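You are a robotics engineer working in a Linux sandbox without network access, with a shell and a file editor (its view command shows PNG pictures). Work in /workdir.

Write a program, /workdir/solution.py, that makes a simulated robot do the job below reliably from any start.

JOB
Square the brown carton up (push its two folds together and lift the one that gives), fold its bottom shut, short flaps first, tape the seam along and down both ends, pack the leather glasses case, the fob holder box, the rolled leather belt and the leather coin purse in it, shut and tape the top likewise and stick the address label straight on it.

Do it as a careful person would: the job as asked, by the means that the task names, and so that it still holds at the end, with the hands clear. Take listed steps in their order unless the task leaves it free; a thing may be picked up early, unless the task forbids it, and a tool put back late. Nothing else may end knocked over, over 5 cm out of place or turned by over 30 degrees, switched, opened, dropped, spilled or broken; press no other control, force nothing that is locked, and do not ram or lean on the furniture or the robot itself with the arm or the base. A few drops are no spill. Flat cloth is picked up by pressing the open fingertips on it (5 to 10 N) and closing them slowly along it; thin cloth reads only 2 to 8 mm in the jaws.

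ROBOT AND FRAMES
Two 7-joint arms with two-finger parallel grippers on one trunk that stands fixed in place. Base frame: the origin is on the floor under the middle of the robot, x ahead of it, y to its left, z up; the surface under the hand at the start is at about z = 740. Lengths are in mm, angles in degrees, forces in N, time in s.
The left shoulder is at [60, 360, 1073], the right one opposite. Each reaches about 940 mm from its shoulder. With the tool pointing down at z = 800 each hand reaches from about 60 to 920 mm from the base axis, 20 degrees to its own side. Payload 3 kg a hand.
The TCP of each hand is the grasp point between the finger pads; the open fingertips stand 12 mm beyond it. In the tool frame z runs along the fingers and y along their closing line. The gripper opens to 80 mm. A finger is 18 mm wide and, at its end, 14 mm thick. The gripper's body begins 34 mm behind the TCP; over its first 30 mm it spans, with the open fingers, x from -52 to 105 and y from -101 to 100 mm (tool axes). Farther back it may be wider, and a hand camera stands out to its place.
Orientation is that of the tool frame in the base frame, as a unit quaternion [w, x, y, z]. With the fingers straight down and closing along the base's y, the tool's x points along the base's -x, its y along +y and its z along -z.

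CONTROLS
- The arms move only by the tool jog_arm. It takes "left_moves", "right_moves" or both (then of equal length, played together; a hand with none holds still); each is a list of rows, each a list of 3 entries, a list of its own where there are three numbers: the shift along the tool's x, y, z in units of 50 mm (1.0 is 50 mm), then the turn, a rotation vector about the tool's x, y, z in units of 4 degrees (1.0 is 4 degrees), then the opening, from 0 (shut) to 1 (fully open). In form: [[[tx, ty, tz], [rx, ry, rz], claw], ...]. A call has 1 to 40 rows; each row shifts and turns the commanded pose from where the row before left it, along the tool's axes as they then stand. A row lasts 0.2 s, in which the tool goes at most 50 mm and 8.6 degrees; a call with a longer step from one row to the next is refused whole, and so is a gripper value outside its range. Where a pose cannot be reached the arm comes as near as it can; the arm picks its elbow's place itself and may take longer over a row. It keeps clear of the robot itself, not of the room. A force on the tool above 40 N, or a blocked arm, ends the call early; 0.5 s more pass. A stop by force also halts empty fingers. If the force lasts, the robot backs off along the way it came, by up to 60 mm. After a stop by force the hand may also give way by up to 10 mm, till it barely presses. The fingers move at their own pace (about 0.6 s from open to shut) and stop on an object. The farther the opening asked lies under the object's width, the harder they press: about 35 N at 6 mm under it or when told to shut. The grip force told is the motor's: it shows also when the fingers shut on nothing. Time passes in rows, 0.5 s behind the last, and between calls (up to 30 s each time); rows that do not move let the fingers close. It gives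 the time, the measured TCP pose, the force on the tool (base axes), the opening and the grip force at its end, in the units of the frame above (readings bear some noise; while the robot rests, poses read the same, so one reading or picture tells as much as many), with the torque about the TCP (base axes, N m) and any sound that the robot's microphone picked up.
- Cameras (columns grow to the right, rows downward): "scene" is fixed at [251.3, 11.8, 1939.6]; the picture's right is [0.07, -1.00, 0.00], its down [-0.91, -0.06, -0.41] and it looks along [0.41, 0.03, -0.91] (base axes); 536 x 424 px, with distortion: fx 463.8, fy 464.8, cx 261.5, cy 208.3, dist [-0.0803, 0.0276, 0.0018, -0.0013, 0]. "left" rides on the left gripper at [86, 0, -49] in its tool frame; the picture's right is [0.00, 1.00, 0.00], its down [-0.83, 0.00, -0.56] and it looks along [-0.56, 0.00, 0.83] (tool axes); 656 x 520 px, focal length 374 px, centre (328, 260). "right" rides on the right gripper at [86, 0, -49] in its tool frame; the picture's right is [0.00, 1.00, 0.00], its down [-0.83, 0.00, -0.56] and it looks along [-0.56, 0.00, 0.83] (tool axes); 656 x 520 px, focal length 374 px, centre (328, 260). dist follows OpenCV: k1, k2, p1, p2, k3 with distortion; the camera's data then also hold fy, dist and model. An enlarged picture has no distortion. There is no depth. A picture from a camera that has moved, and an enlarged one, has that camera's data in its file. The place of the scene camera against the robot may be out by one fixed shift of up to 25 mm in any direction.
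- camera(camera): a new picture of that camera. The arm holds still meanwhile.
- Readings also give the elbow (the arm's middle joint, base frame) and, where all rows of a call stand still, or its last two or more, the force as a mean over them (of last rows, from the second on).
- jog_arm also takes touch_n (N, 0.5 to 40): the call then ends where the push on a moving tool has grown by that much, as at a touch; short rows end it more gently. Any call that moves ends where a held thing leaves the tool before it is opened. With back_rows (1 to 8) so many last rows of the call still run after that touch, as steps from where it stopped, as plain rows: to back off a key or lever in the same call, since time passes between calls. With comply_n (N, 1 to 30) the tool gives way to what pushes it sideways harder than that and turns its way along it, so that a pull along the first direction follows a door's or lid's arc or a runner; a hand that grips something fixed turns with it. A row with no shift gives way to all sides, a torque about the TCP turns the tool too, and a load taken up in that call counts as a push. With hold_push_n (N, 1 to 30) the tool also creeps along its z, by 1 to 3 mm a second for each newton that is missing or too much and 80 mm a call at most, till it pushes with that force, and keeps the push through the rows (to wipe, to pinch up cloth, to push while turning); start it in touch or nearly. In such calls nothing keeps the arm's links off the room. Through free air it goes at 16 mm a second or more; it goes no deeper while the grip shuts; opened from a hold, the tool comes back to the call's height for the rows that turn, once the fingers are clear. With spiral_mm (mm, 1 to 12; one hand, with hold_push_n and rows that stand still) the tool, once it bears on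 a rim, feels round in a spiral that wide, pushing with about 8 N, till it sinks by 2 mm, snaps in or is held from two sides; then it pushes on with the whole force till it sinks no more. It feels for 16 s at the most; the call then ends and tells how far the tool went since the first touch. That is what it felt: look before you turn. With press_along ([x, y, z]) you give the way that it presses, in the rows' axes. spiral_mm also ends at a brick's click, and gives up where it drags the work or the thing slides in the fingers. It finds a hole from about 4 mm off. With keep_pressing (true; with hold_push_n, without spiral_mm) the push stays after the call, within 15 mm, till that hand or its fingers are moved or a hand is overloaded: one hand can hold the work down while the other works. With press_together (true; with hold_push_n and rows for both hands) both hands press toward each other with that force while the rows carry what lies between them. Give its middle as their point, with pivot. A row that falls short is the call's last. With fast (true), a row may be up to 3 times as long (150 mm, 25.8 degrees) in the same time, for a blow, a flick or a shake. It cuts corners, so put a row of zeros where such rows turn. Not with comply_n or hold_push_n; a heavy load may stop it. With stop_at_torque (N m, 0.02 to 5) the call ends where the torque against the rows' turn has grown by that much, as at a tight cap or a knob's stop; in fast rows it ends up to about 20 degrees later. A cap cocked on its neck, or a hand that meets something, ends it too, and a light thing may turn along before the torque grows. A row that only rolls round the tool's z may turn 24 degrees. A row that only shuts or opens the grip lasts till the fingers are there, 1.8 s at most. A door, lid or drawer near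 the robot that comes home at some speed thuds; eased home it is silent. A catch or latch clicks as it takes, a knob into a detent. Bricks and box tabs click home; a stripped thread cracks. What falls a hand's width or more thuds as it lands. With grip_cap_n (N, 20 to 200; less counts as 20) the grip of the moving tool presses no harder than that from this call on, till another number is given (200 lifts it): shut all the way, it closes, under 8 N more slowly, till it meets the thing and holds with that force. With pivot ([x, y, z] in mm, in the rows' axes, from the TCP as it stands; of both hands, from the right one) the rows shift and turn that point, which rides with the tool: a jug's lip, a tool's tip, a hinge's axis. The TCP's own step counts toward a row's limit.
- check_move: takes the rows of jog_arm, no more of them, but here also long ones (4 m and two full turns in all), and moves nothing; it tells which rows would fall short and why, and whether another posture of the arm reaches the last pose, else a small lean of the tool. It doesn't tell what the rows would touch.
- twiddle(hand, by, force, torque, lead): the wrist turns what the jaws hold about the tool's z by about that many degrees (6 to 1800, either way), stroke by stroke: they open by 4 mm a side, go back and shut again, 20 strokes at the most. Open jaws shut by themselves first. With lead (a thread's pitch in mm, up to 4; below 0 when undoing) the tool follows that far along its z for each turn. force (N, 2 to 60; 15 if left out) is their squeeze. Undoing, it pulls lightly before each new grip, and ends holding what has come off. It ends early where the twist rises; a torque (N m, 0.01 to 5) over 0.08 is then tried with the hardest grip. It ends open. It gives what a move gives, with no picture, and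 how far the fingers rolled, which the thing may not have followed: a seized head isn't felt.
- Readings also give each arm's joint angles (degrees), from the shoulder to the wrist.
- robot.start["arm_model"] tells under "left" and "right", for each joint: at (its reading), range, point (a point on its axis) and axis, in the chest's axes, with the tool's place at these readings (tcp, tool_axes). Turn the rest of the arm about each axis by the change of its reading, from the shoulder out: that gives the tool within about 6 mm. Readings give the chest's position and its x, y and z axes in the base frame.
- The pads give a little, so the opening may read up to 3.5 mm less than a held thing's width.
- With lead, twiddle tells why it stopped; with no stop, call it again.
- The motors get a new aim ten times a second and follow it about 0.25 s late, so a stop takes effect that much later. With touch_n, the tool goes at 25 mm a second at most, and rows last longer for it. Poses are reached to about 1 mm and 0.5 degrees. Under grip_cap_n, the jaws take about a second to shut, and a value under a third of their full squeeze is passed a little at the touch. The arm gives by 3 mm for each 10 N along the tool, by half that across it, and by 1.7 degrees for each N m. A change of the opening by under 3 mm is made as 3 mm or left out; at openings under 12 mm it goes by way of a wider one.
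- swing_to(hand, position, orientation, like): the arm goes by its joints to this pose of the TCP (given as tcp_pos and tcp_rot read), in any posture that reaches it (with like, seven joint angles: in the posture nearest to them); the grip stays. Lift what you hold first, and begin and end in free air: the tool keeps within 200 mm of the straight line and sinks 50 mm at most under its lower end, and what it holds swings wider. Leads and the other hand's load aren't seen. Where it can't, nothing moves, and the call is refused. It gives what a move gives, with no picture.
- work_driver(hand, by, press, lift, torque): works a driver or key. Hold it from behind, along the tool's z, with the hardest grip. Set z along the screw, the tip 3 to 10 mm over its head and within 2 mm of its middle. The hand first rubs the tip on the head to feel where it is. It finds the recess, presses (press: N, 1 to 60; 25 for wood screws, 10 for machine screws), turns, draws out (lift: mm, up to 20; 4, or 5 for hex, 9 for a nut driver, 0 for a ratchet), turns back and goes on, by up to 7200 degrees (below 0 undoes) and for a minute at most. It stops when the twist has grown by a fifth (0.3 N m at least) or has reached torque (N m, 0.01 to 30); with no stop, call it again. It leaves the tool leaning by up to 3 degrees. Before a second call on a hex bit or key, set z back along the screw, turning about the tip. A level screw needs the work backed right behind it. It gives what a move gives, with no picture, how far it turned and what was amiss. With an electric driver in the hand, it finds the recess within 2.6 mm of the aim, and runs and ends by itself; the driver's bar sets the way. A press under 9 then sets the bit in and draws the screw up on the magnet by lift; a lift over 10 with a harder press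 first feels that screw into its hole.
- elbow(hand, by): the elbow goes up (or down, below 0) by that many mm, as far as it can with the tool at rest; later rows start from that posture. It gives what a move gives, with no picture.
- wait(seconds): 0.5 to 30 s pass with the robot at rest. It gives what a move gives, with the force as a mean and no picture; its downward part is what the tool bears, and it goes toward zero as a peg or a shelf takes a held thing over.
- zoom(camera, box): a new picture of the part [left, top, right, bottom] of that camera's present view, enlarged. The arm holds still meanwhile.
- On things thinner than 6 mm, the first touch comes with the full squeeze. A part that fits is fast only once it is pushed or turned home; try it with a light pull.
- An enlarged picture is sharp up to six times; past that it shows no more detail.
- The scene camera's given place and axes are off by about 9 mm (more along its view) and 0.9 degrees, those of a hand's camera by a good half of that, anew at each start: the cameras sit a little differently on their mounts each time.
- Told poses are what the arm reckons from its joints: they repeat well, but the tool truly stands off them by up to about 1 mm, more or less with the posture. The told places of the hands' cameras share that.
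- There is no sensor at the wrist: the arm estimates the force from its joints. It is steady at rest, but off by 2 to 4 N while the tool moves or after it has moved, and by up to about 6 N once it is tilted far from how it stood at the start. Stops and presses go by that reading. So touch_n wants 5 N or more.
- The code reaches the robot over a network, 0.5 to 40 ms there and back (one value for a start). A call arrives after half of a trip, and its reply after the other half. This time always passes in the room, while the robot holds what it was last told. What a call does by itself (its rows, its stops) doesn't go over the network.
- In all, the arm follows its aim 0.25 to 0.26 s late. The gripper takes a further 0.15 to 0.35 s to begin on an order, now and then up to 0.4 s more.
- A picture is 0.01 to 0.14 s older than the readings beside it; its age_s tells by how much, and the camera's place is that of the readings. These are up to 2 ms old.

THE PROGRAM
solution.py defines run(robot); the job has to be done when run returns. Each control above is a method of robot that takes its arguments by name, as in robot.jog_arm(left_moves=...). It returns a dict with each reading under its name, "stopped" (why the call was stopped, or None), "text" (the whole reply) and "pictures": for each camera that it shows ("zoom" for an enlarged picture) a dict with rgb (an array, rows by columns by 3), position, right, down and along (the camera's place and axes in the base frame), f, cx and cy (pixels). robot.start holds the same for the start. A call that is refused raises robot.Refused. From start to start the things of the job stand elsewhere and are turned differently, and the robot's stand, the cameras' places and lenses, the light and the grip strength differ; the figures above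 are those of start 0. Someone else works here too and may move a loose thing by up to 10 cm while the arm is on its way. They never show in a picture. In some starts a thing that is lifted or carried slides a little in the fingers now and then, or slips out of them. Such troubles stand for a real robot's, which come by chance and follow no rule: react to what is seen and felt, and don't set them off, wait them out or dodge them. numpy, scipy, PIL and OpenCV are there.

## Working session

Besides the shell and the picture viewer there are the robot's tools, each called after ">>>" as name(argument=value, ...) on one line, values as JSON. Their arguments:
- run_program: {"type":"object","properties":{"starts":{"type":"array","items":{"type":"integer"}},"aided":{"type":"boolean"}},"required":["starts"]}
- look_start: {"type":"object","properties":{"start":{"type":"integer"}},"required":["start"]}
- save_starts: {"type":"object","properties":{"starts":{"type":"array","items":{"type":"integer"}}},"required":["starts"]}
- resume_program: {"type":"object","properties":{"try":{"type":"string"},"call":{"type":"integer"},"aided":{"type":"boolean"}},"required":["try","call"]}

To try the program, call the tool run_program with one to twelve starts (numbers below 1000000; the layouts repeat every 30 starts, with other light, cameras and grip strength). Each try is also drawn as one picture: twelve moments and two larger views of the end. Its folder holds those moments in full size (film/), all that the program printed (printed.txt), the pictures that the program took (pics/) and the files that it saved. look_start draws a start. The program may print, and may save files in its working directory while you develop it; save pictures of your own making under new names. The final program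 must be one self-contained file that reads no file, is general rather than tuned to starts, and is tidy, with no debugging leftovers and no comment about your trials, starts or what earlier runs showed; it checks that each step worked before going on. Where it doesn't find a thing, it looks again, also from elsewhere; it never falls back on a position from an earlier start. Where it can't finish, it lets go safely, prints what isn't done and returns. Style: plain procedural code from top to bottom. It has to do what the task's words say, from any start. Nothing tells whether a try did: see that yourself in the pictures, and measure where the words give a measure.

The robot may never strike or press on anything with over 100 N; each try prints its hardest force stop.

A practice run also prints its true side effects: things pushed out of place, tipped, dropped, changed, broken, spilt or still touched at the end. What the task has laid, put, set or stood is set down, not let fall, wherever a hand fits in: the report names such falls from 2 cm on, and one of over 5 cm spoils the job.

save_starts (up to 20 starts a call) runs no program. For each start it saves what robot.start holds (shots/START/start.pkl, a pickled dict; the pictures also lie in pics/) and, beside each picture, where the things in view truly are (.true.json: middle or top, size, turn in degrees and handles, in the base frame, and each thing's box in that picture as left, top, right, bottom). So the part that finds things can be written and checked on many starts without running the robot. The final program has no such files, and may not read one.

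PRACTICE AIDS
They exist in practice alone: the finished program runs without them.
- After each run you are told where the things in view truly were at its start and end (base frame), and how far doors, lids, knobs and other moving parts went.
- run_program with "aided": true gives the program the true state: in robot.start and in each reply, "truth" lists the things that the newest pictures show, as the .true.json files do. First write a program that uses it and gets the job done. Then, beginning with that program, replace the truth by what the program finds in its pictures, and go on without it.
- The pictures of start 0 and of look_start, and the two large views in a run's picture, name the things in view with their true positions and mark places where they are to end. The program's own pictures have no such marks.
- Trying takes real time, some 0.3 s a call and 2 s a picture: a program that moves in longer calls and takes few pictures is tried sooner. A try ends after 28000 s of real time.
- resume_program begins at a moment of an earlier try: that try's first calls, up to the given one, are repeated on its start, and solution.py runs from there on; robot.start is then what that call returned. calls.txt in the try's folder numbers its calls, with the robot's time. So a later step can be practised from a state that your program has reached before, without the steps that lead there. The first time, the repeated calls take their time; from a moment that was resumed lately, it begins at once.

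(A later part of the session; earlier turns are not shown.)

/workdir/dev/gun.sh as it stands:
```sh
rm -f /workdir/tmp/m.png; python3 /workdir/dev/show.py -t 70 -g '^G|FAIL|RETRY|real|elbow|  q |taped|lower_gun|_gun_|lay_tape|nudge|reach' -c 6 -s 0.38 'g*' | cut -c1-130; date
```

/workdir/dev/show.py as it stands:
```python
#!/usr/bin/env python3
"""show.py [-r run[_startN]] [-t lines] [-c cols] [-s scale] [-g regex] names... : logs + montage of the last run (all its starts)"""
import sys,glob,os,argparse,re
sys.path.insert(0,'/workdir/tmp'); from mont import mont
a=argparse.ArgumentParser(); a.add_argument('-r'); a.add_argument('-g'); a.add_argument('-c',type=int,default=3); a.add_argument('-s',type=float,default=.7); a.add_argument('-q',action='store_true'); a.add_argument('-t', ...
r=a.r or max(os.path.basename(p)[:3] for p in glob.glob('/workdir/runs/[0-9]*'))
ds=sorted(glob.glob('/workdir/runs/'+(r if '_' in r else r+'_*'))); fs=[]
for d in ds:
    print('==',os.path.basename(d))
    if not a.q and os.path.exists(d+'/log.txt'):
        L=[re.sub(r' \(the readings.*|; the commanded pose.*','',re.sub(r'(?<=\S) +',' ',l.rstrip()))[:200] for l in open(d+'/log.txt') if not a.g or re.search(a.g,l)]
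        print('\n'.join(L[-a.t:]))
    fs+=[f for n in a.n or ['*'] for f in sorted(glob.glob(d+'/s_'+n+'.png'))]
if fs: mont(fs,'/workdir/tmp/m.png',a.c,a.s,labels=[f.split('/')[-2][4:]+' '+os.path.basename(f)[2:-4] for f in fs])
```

```bash
bash /workdir/dev/gun.sh
```

```text
== 128_start19
G 9 [0] [ 739.7 -249.8 0. ] [1.8] true [740.0, -250.0, 769.0] 0.0 0
  q [ -6 -20 -2 143 0 57 -8] [ -5 53 19 58 8 96 -142]
G ---- slack 1.5 23.2 [754.0, -208.0, 881.0] -24.0 60
  ! 27 ['right hand out of reach, approached as far as the arm can: row 3 (row 3: the arm is stretched; short by 19.0 mm and 0.0 d
  FAIL retreat:293 [ -3 56 21 34 8 115 -136] [ 729.8 -218.9 1078.1] F [-1.1 1.2 -3.9]
34 put_gun_back:1271 r (702 -268 789) e(0 0 0) F(-2 -2 3) o22
G end [754.0, -208.0, 881.0] -24.0 60 home [ 738.8 -250.3 0. ]
G 46 [0] [ 766.3 -251.1 0.1] [1.8] true [766.0, -251.0, 769.0] 0.0 0
  q [ -7 -20 -2 143 0 57 -8] [ 8 42 2 76 3 78 -166]
G ---- slack 1.0 0.0 [694.0, -262.0, 769.0] 7.0 0
G 73 [0] [ 694.8 -262.1 6.9] [1.6 0.4 0.4 0.1 0.3] true [694.0, -262.0, 769.0] 7.0 0
85 put_gun_back:1271 r (701 -268 770) e(0 0 0) F(-1 -2 -1) o22
G end [693.0, -262.0, 769.0] 7.0 0 home [ 738.8 -250.3 0. ]
G 101 [0] [ 741.1 -250.8 0.3] [1.5 0.3 0.3 0.2 0.3] true [740.0, -250.0, 769.0] 0.0 0
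  q [ -7 -20 -1 143 0 57 -8] [ -8 55 17 56 29 97 -123]
G ---- slack 2.0 24.2 [744.0, -208.0, 874.0] -73.0 72
  ! 119 ['right hand out of reach, approached as far as the arm can: row 4 (row 4: the arm is stretched; short by 28.0 mm and 0.0 
  FAIL retreat:293 [ -6 60 22 26 28 117 -107] [ 738.3 -202.5 1121.7] F [-0.9 0.7 -4.3]
122 lower_gun:1252 r (819 -195 988) e(0 0 0) F(-2 0 -3) o22
  FAIL turn_to:255 [ 24 23 -15 137 -3 -4 -164] [ 625.6 -267.5 849.8] F [ 1.1 -0.5 1. ]
RETRY 124 While trying to recover: stopped in row 8 (right hand): the held thing left the tool
G 141 [0] [ 695.7 -265. -5.1] [1.6 0.2 0.3 0.3 0.3] true [695.0, -264.0, 769.0] -5.0 0
153 put_gun_back:1271 r (701 -268 769) e(0 0 0) F(0 -1 -1) o22
G end [695.0, -265.0, 769.0] -5.0 0 home [ 738.8 -250.3 0. ]
G 176 [0] [ 742.2 -250.2 -0.4] [1.5 0.3 0.3 0.2 0.4] true [741.0, -250.0, 769.0] 0.0 0
  q [ -6 -20 -2 143 0 57 -8] [ 0 48 21 69 57 59 -103]
G ---- slack 4.0 22.4 [823.0, -44.0, 892.0] -176.0 90 heard: thud
197 lower_gun:1252 r (818 -195 1046) e(0 0 0) F(-2 0 -2) o22
201 put_gun_back:1271 r (587 -269 764) e(0 -1 4) F(-0 -2 10) o22
202 put_gun_back:1272 r (587 -269 763) e(0 -1 4) F(-0 -2 2) o48
  ! elbow 204 [70.0, -502.9, 1367.0]
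  ! elbow 205 [70.0, -502.9, 1367.0]
G end [823.0, -44.0, 892.0] -176.0 90 home [ 738.8 -250.3 0. ]
G 213 [0] [ 738.1 -251.1 0.2] [1.8] true [738.0, -251.0, 769.0] 0.0 0
  q [ -6 -20 -2 143 -1 57 -7] [ -8 52 13 66 58 74 -114]
G ---- slack 3.0 25.8 [818.0, -194.0, 882.0] 177.0 90
234 lower_gun:1252 r (818 -195 990) e(0 0 0) F(-1 -0 -3) o22
238 put_gun_back:1271 r (643 -268 770) e(0 0 0) F(-1 -1 -1) o22
G end [818.0, -194.0, 882.0] 177.0 90 home [ 738.8 -250.3 0. ]
G 250 [0] [ 741.8 -250.2 0. ] [1.8] true [742.0, -250.0, 769.0] 0.0 0
  q [ -6 -20 -2 143 -1 57 -8] [ -7 54 12 60 45 88 -118]
G ---- slack 2.5 22.0 [798.0, -197.0, 895.0] -65.0 84
275 put_gun_back:1271 r (701 -269 774) e(0 0 0) F(0 -1 -1) o22
G end [798.0, -197.0, 895.0] -65.0 84 home [ 738.8 -250.3 0. ]
G 291 [0] [ 781.8 -252.5 -0.3] [1.4 0.3 0.3 0.2 0.3] true [781.0, -251.0, 769.0] 0.0 0
303 lay_tape:1309 l (584 -32 922) e(0 -1 8) F(-2 -0 18) o15
307 lay_tape:1320 r (737 -43 1102) e(-1 -0 5) F(2 0 6) o22
309 lay_tape:1323 l (641 26 924) e(-0 0 9) F(-6 2 20) o80
313 lay_tape:1325 r (403 -20 1006) e(-3 -0 -1) F(-5 0 -4) o24 [ -19 -24 60 160 147 59 -208]
314 lay_tape:1329 r (403 -20 993) e(-3 -1 -1) F(-6 1 -4) o24 [ -26 -24 67 160 149 62 -208]
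324 put_gun_back:1271 r (701 -269 769) e(0 0 0) F(1 -1 -2) o22
  taped 339 True [75 72 69 73 74 76 77 76 75 78 72 72 71 94 93 94]
real s 608 robot s 938 calls 340
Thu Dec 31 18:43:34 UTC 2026
```

```bash
cd /workdir; ls; wc -l src/*.py
```

```text
__pycache__
dev
pics
runs
shots
solution.py
src
start0
tmp
  295 src/1_base.py
  102 src/2_cameras.py
  123 src/3_shapes.py
  146 src/4_vision.py
  237 src/5_erect.py
  197 src/6a_flaps.py
  176 src/6b_gun.py
  100 src/6c_tape.py
  120 src/7_pack.py
   92 src/8_label.py
   61 src/9_job.py
  196 src/hook.py
 1845 total
```

```bash
cd /workdir; cat src/6b_gun.py
```

```text
# ---------------------------------------------------------------- the tape gun

GUN_GRIP = vec(-38, -18, 0), tool(vec(sin(25), 0, -cos(25)), -Y)    # the hand's pose in the gun's frame
GUN_POSTURE = [10, 10, 1, 115, 0, 50, -170]
GUN_PLACES = 540, 980, -480, 60
GUN_CLEARING = vec(700, -245, 0)        # where the hand has room between the carton and the label
GUN_STAND = vec(785, -195, TABLE + 12)  # where its roller can stand, beside the carton's far end
TAIL = vec(-136, -18, 0)                # the end of its handle, where a grip lets it swing


def on_gun(at, back=0, up=0):
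    """The hand's pose on the gun where it lies, or so far back along the fingers and up."""
    rotation = turn(Z, at[2])
    place = vec(at[0], at[1], GUN_LEVEL + up) + rotation @ (GUN_GRIP[0] - back * GUN_GRIP[1][:, 2])
    return place, rotation @ GUN_GRIP[1]


def with_roller(point, yaw=-90, pitch=90, lean=0, slid=0):
    """The hand's pose that has the gun's roller at a point, its handle raised by pitch and leaning toward the robot."""
    axes = turn(Z, yaw) @ turn(Y, pitch) @ turn(Z, lean)
    return point + axes @ (GUN_GRIP[0] - slid * X - ROLLER), axes @ GUN_GRIP[1]


def raising(slid=0):
    """Waypoints that raise the gun from flat to upright, with its roller low over the table."""
    return [with_roller(GUN_STAND + offset, yaw, pitch, slid=slid)
            for *offset, yaw, pitch in ((70, -85, 50, -5, 42), (-45, -65, 45, -55, 75), (0, 0, 45, -90, 90))]


def held_hub():
    """The pixels of the held gun's red hub in the hand's camera; they change if the gun slides."""
    picture, (place, rotation) = take(RIGHT), pose(RIGHT)
    hub = cover(picture, [(GUN.shape[0] - GUN_GRIP[0]) @ GUN_GRIP[1] @ rotation.T + place])
    red, green, blue = cv2.GaussianBlur(picture.rgb, (0, 0), 2).transpose(2, 0, 1).astype(int)
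    return (red - green > 3 * abs(green - blue)) & (cv2.dilate(hub, np.ones((101, 101))) > 0)


def gun_slid(hub):
    return (held_hub() != hub).sum() > 7000


def find_gun():
    """Look for the gun at its place, and then wherever it may have fallen. Gives the way in which it lies."""
    looks = [(vec(*place), turn(Y, -ahead) @ GUN_GRIP[1], 0.7) for *place, ahead in
             ((640, -260, 1040, 10), (770, -230, 1060, 15), (750, -60, 1090, 15))]
    pictures, carton = [], standing(CARTON.level, *CARTON.at)
    withdraw()
    ready(LEFT)
    swing(RIGHT, looks[0], GUN_POSTURE)
    for look in looks:
        go(RIGHT, look, rest=1)
        pictures.append(take(RIGHT))
        if len(pictures) == 1 and see(GUN, pictures, around(GUN.at, 40)):
            GUN_FLAT.at = GUN.at
            return GUN_FLAT
    fits = [(*locate(lie, pictures, GUN_PLACES, carton), lie) for lie in (GUN_FLAT, GUN_ON_BACK, *GUN_ON_EDGE)]
    GUN.at, quality, lie = max(fits, key=lambda fit: fit[1])
    if quality < lie.least:
        raise Failed('the tape gun was not found')
    lie.at = GUN.at
    return lie


def gun_point(lie, point):
    return vec(*lie.at[:2], lie.level) + turn(Z, lie.at[2]) @ lie.axes @ point


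def take_from_above(lie, grasp, claw):
    turn_to(RIGHT, (vec(*grasp[0][:2], 1030), grasp[1], claw))
    go(RIGHT, (grasp[0] + 45 * Z, grasp[1]), step=25, touch_n=20)
    if not go(RIGHT, grasp, step=6, touch_n=15):
        raise Failed('the hand met something on its way to the tape gun')
    close_on(RIGHT, lie, grip_cap_n=200 if lie is not GUN else 20)


def tip_gun_over(lie, grasp):
    """Lift the gun that stands on edge by its roll, and ease it onto its side in the clearing."""
    upright = turn(Z, -lie.pitch - lie.at[2]) @ grasp[1]
    place, tipped = vec(*GUN_CLEARING[:2], TABLE + 80) + vec(50, 30, 0), turn(heading(-lie.pitch), 45) @ upright
    take_from_above(lie, grasp, 1)
    go(RIGHT, [shifted(RIGHT, 30 * Z), (vec(*place[:2], CLEAR), grasp[1])], step=20)
    turn_to(RIGHT, (vec(*place[:2], CLEAR), upright))
    go(RIGHT, [(place + 130 * Z, upright), (place + 50 * Z, tipped)], step=20, sweep=4)
    go(RIGHT, (place, tipped), step=5, touch_n=8)
    grip(RIGHT, 1)
    go(RIGHT, [shifted(RIGHT, -50 * tipped[:, 2]), (place + 200 * Z - 30 * Y, upright)], step=10)


def turn_gun_round(lie, grasp):
    """Lift the flat gun by its handle's end till it hangs, and lay it in the clearing the right way round."""
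    length = ROLLER[0] - TAIL[0]

    def raised(start, way, slope, lift=0):
        """The gun slopes from the hand to its roller, which stays where it lies flat."""
        return start + length * (1 - cos(slope)) * way + (length * sin(slope) + lift) * Z

    place = vec(*GUN_CLEARING[:2], GUN_LEVEL) + TAIL + 30 * X
    upright = turn(Z, -lie.at[2] + 180 * (lie is GUN_ON_BACK)) @ grasp[1]
    take_from_above(GUN, grasp, 0.7)
    go(RIGHT, [(raised(grasp[0], heading(lie.at[2]), slope), grasp[1]) for slope in (15, 30, 45, 60)], step=15)
    go(RIGHT, (raised(place, X, 65, 110), grasp[1]), step=15)
    turn_to(RIGHT, (raised(place, X, 65, 110), upright))
    go(RIGHT, [(raised(place, X, 65, lift), turn(Y, -45) @ upright) for lift in (90, 40)], step=15, sweep=4)
    go(RIGHT, [(raised(place, X, slope), turn(Y, -0.7 * slope) @ upright) for slope in (60, 45, 30, 15, 0)], step=10)
    grip(RIGHT, 0.7, grip_cap_n=200)
    go(RIGHT, shifted(RIGHT, 150 * Z), step=25)


def reach_gun():
    """Find the gun, and see to it that it lies flat, the right way round and with room for the hand."""
    for _ in range(7):
        lie = find_gun()
        hub, yaw = gun_point(lie, vec(*HUB[:2], 0)), lie.at[2]
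        if lie.pitch:
            cure, grasp = tip_gun_over, (hub + 36 * Z, down(yaw + 180 * (lie.pitch > -10)))
        elif lie is GUN_ON_BACK or not -60 < yaw < 30:
            cure, grasp = turn_gun_round, (gun_point(lie, TAIL), down(wrap(yaw - 90, 180) + 90))
        else:
            cure, grasp = None, on_gun(lie.at)
        if (grasp[0][0] > 880 or meets(grasp, CARTON.at, LONG + 30, WIDE + 30, CARTON.level + LID + 50)
                or meets(grasp, LABEL.at, 120, 82, LABEL_TOP + 4)):
            nudge(RIGHT, hub + (55 if lie.pitch else 29) * Z, 0.6 * (GUN_CLEARING - lie.at)[:2])
        elif cure:
            cure(lie, grasp)
        else:
            return
    raise Failed('the tape gun could not be brought into reach')


def pick_gun():
    """Follow the gun while the hand comes down, and lift it by its handle. Gives its hub's pixels."""
    for back in 130, 80, 80, 80:
        aimed = GUN.at
        turn_to(RIGHT, on_gun(aimed, back))
        if not see(GUN, [take(RIGHT)], around(aimed, 120)):
            raise Failed('the tape gun was lost from sight')
        if back == 80 and (abs(GUN.at - aimed) < 4).all():
            break
    go(RIGHT, on_gun(GUN.at, 45), step=25)
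    if not go(RIGHT, on_gun(GUN.at), step=6, touch_n=15):
        raise Failed('the hand met something on its way to the tape gun')
    close_on(RIGHT, GUN)
    hub = held_hub()
    go(RIGHT, [on_gun(GUN.at, 0, 25), on_gun(GUN.at, 40, 25)], step=10)
    return hub


def lower_gun():
    """Bring the held gun down flat over the table. Gives how far its handle was felt to have slid in the fingers."""
    swing(RIGHT, with_roller(vec(600, -270, 980)), [0, 7, 0, 108, 65, 88, -117])
    go(RIGHT, with_roller(GUN_STAND + 135 * Z), step=30)
    free = go(RIGHT, with_roller(GUN_STAND + 45 * Z), step=5, touch_n=8)
    slid = 0 if free else (pose(RIGHT)[0] - with_roller(GUN_STAND)[0])[2]
    go(RIGHT, raising(slid)[::-1], step=20, sweep=6)
    return slid


def put_gun_back():
    """Lay the gun down where it was first taken from; fetch it there if it lies elsewhere."""
    goal = GUN.home
    if holds(RIGHT):
        goal = goal - lower_gun() * heading(goal[2])
    else:
        bot.held[RIGHT] = None
        reach_gun()
        if (abs(GUN.at - goal) < (20, 20, 12)).all():
            return
        pick_gun()
    turn_to(RIGHT, on_gun(goal, 45, 40))
    go(RIGHT, on_gun(goal, 0, 35), step=12)
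    go(RIGHT, on_gun(goal, 0, -10), step=4, touch_n=10)
    grip(RIGHT, 0.6)
    bot.held[RIGHT] = None
    go(RIGHT, on_gun(goal, 120), step=25)
```

```bash
cd /workdir; cat src/1_base.py
```

```text
"""Erects a flat carton, packs it, tapes it shut and labels it.

Lengths are in mm and angles in degrees, all in the base frame. A pose is a pair
(position, rotation matrix); a waypoint may add the gripper's opening as a third entry.
"""
from contextlib import suppress
from itertools import combinations, cycle
from types import SimpleNamespace

import cv2
import numpy as np
from scipy.optimize import least_squares, minimize
from scipy.spatial.transform import Rotation

LEFT, RIGHT = 'left', 'right'
SIDE = {LEFT: 1, RIGHT: -1}
X, Y, Z = np.eye(3)
TABLE = 740.0
CLEAR = 1060.0              # hands at this height pass over everything
REACH = 745.0               # from a shoulder, at that height
TIP = 12.0                  # fingertips beyond the TCP

bot = SimpleNamespace(robot=None, reading=None, aim={}, claw={}, held={}, fix={}, green={}, heard='')


class Failed(Exception):
    """A step did not work."""


# ---------------------------------------------------------------- geometry

def vec(*values):
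    return np.array(values, float)


def unit(v):
    return v / np.linalg.norm(v, axis=-1, keepdims=True)


def sin(angle):
    return np.sin(np.radians(angle))


def cos(angle):
    return np.cos(np.radians(angle))


def wrap(angle, period=360):
    return (angle + period / 2) % period - period / 2


def heading(angle):
    return vec(cos(angle), sin(angle), 0)


def bearing(v):
    return np.degrees(np.arctan2(v[1], v[0]))


def turn(axis, angle):
    return Rotation.from_rotvec(axis * angle, degrees=True).as_matrix()


def turn_between(a, b):
    """Rotation vector from orientation a to b, in a's axes."""
    return Rotation.from_matrix(a.T @ b).as_rotvec(degrees=True)


def tool(along, closing):
    """Orientation with the fingers pointing along one way and closing along another."""
    z = unit(along)
    y = unit(closing - z * (closing @ z))
    return np.column_stack([np.cross(y, z), y, z])


def down(yaw=0):
    """Fingers straight down, the hand camera looking toward the heading yaw."""
    return tool(-Z, heading(yaw + 90))


def by_tip(point, rotation, x=0, y=0):
    """Pose that brings the point (x, y) of the fingertips' plane to a place."""
    return point - rotation @ vec(x, y, TIP), rotation


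# ---------------------------------------------------------------- motion

def command(name, **arguments):
    try:
        reply = getattr(bot.robot, name)(**arguments)
    except bot.robot.Refused as refusal:
        raise Failed(f'{name} was refused: {refusal}')
    if 'left_tcp_pos' in reply:
        bot.reading = reply
    bot.heard += ''.join(line for line in reply['text'].splitlines() if 'heard' in line)
    return reply


def pose(hand):
    w, x, y, z = bot.reading[hand + '_tcp_rot']
    return vec(*bot.reading[hand + '_tcp_pos']), Rotation.from_quat([x, y, z, w]).as_matrix()


def force(hand):
    return vec(*bot.reading[hand + '_wrist_force'])


def opening(hand):
    return bot.reading[hand + '_opening']


def lag(hand):
    """How far something holds a hand off its aim; the arm gives by a millimetre for 2 to 3 N."""
    return pose(hand)[0] - bot.aim[hand][0]


def plan_rows(paths, step, sweep):
    """Rows that take each hand through its waypoints in step, and where each hand ends."""
    now = {hand: (*bot.aim[hand], bot.claw[hand]) for hand in paths}
    rows = {hand: [] for hand in paths}
    for k in range(max(map(len, paths.values()))):
        legs = {}
        for hand, path in paths.items():
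            place, rotation, claw = now[hand]
            goal = path[min(k, len(path) - 1)]
            now[hand] = goal[0], goal[1], goal[2] if len(goal) > 2 else claw
            legs[hand] = goal[0] - place, rotation, turn_between(rotation, goal[1])
        count = int(np.ceil(max(max(np.linalg.norm(way) / step, np.linalg.norm(spin) / sweep, 0.5)
                                for way, _, spin in legs.values())))
        for hand, (way, rotation, spin) in legs.items():
            for i in range(count):
                axes = rotation @ turn(spin, i / count)
                rows[hand].append([list(axes.T @ way / count / 50), list(spin / count / 4),
                                   float(now[hand][2])])
    return rows, now


def move(left=None, right=None, step=45, sweep=8, rest=0, **options):
    """Take the hands through a waypoint, or a list of them, at step mm and sweep degrees a row.

    Gives False where a touch that was asked for (touch_n) ended the way early."""
    paths = {hand: path if isinstance(path, list) else [path]
             for hand, path in ((LEFT, left), (RIGHT, right)) if path is not None}
    rows, ends = plan_rows(paths, step, sweep)
    for hand in paths:
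        rows[hand] += [[[0, 0, 0], [0, 0, 0], float(ends[hand][2])]] * rest
        bot.claw[hand] = ends[hand][2]
    for first in range(0, max(map(len, rows.values())), 40):
        reply = command('jog_arm', **{hand + '_moves': rows[hand][first:first + 40] for hand in paths}, **options)
        if reply['stopped'] or 'out of reach' in reply['text']:
            for hand in paths:
                bot.aim[hand] = pose(hand)
            if 'as much as was asked' in (reply['stopped'] or ''):
                return False
            raise Failed(reply['stopped'] or 'a pose was out of reach')
    for hand in paths:
        bot.aim[hand] = ends[hand][:2]
    return True


def in_step(moments):
    """Each hand's list of waypoints from a series of moments that name both hands."""
    moments = list(moments)
    return {hand: [moment[hand] for moment in moments] for hand in moments[0]}


def go(hand, path, **pace):
    return move(**{hand: path}, **pace)


def hears(sound, hand, path, **pace):
    """Move a hand, and tell whether a sound came with it."""
    bot.heard = ''
    go(hand, path, **pace)
    return sound in bot.heard


def shifted(hand, way):
    return bot.aim[hand][0] + way, bot.aim[hand][1]


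def back_off(hand, way):
    """Leave a touch, and take up the hand's aim from where it then rests."""
    go(hand, shifted(hand, way), step=15, rest=1)
    bot.aim[hand] = pose(hand)


def grip(hand, claw, **options):
    go(hand, (*bot.aim[hand], claw), rest=2, **options)


def holds(hand):
    """Whether a hand still has the thing that it took."""
    item = bot.held[hand]
    return item is not None and bot.claw[hand] == 0 and 0.5 * item.width - 1 < opening(hand) < item.width + 8


def close_on(hand, item, **options):
    """Shut a hand on a thing, and feel that it is between the fingers."""
    grip(hand, 0, **options)
    bot.held[hand] = item
    if not holds(hand):
        bot.held[hand] = None
        grip(hand, 1)
        raise Failed(f'the {item.name} was missed')
    if item.home is None:
        item.home = item.at


def pinches_card(hand):
    return 1 < opening(hand) < 8


def swings(hand, goal, joints):
    """Go through free air to a pose, in the posture nearest to some joint angles. Tells whether a way was found."""
    x, y, z, w = Rotation.from_matrix(goal[1]).as_quat().tolist()
    try:
        reply = command('swing_to', hand=hand, position=goal[0].tolist(), orientation=[w, x, y, z],
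                        like=[float(angle) for angle in joints])
    except Failed:
        return False
    bot.aim[hand] = pose(hand) if reply['stopped'] else goal[:2]
    if reply['stopped']:
        raise Failed(reply['stopped'])
    return True


def ready(hand, yaw=0):
    """Swing a hand to its own side, fingers down, in the plain elbow-up posture."""
    side = SIDE[hand]
    goal, joints = (vec(480, side * 420, 1050), down(yaw)), [0, -10, 0, 135, 0, 55, side * yaw]
    for shift in 0 * Z, 50 * Z, 80 * X:
        if swings(hand, goal, joints):
            return
        place, rotation = bot.aim[hand]
        with suppress(Failed):
            go(hand, (place + shift, tool(-Z, np.cross(-Z, rotation[:, 0]) + rotation[:, 1])))
    raise Failed('the arm found no way back to its side')


def swing(hand, goal, joints):
    """Swing a hand to a pose, if need be by way of its own side."""
    for yaw in 0, SIDE[hand] * joints[6], None:
        if swings(hand, goal, joints):
            return
        if yaw is not None:
            ready(hand, yaw)
    raise Failed('the arm found no way to a pose')


def turn_to(hand, goal):
    """Take a hand to a pose with the fingers about down, turning it the way that its wrist allows."""
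    (place, rotation), side = bot.aim[hand], SIDE[hand]
    yaws = [wrap(bearing(-axes[:, 0]) + side * 80) - side * 80 for axes in (rotation, goal[1])]
    go(hand, [((place + goal[0]) / 2, down(np.mean(yaws))), goal], rest=1)


def nudge(hand, top, way):
    """Press the shut fingertips on the top of a thing and draw it along; the hand leans toward its own side."""
    side, way = SIDE[hand], vec(*way[:2], 0)

    def tip(place, height):
        return (*by_tip(place + height * Z, turn(X, -14 * side) @ down(-90 * side), x=9), 0)

    turn_to(hand, tip(top + 25 * side * Y, 130))
    go(hand, tip(top, 30), step=25)
    go(hand, tip(top, -4), step=3, touch_n=15)
    go(hand, [tip(top + way, -4), tip(top + way, 130)], step=10)


def way_out(hand, height=CLEAR):
    """Waypoints up to a height and over to the hand's own side, where it opens unless it holds something."""
    (x, y, z), rotation = bot.aim[hand]
    z, side = max(z, height), SIDE[hand]
    x = min(x, 60 + np.sqrt(max(REACH ** 2 - (y - side * 360) ** 2, 400 ** 2)))
    return [(vec(x, y, z), rotation), (vec(min(x, 660), side * max(side * y, 240), z), rotation, 1 - holds(hand))]


def withdraw():
    move(way_out(LEFT), way_out(RIGHT))


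def retreat():
    """Let go of any flap, and draw the hands out of the work one by one, wherever they are in it."""
    for hand in filter(pinches_card, SIDE):
        grip(hand, 0.3)
    for hand in SIDE:
        place, rotation = bot.aim[hand]
        with suppress(Failed):
            if place[2] < 1100:
                back_off(hand, 40 * (Z if holds(hand) else -rotation[:, 2]))
        with suppress(Failed):
            go(hand, way_out(hand, CLEAR + 90 * holds(hand)), step=30)
```

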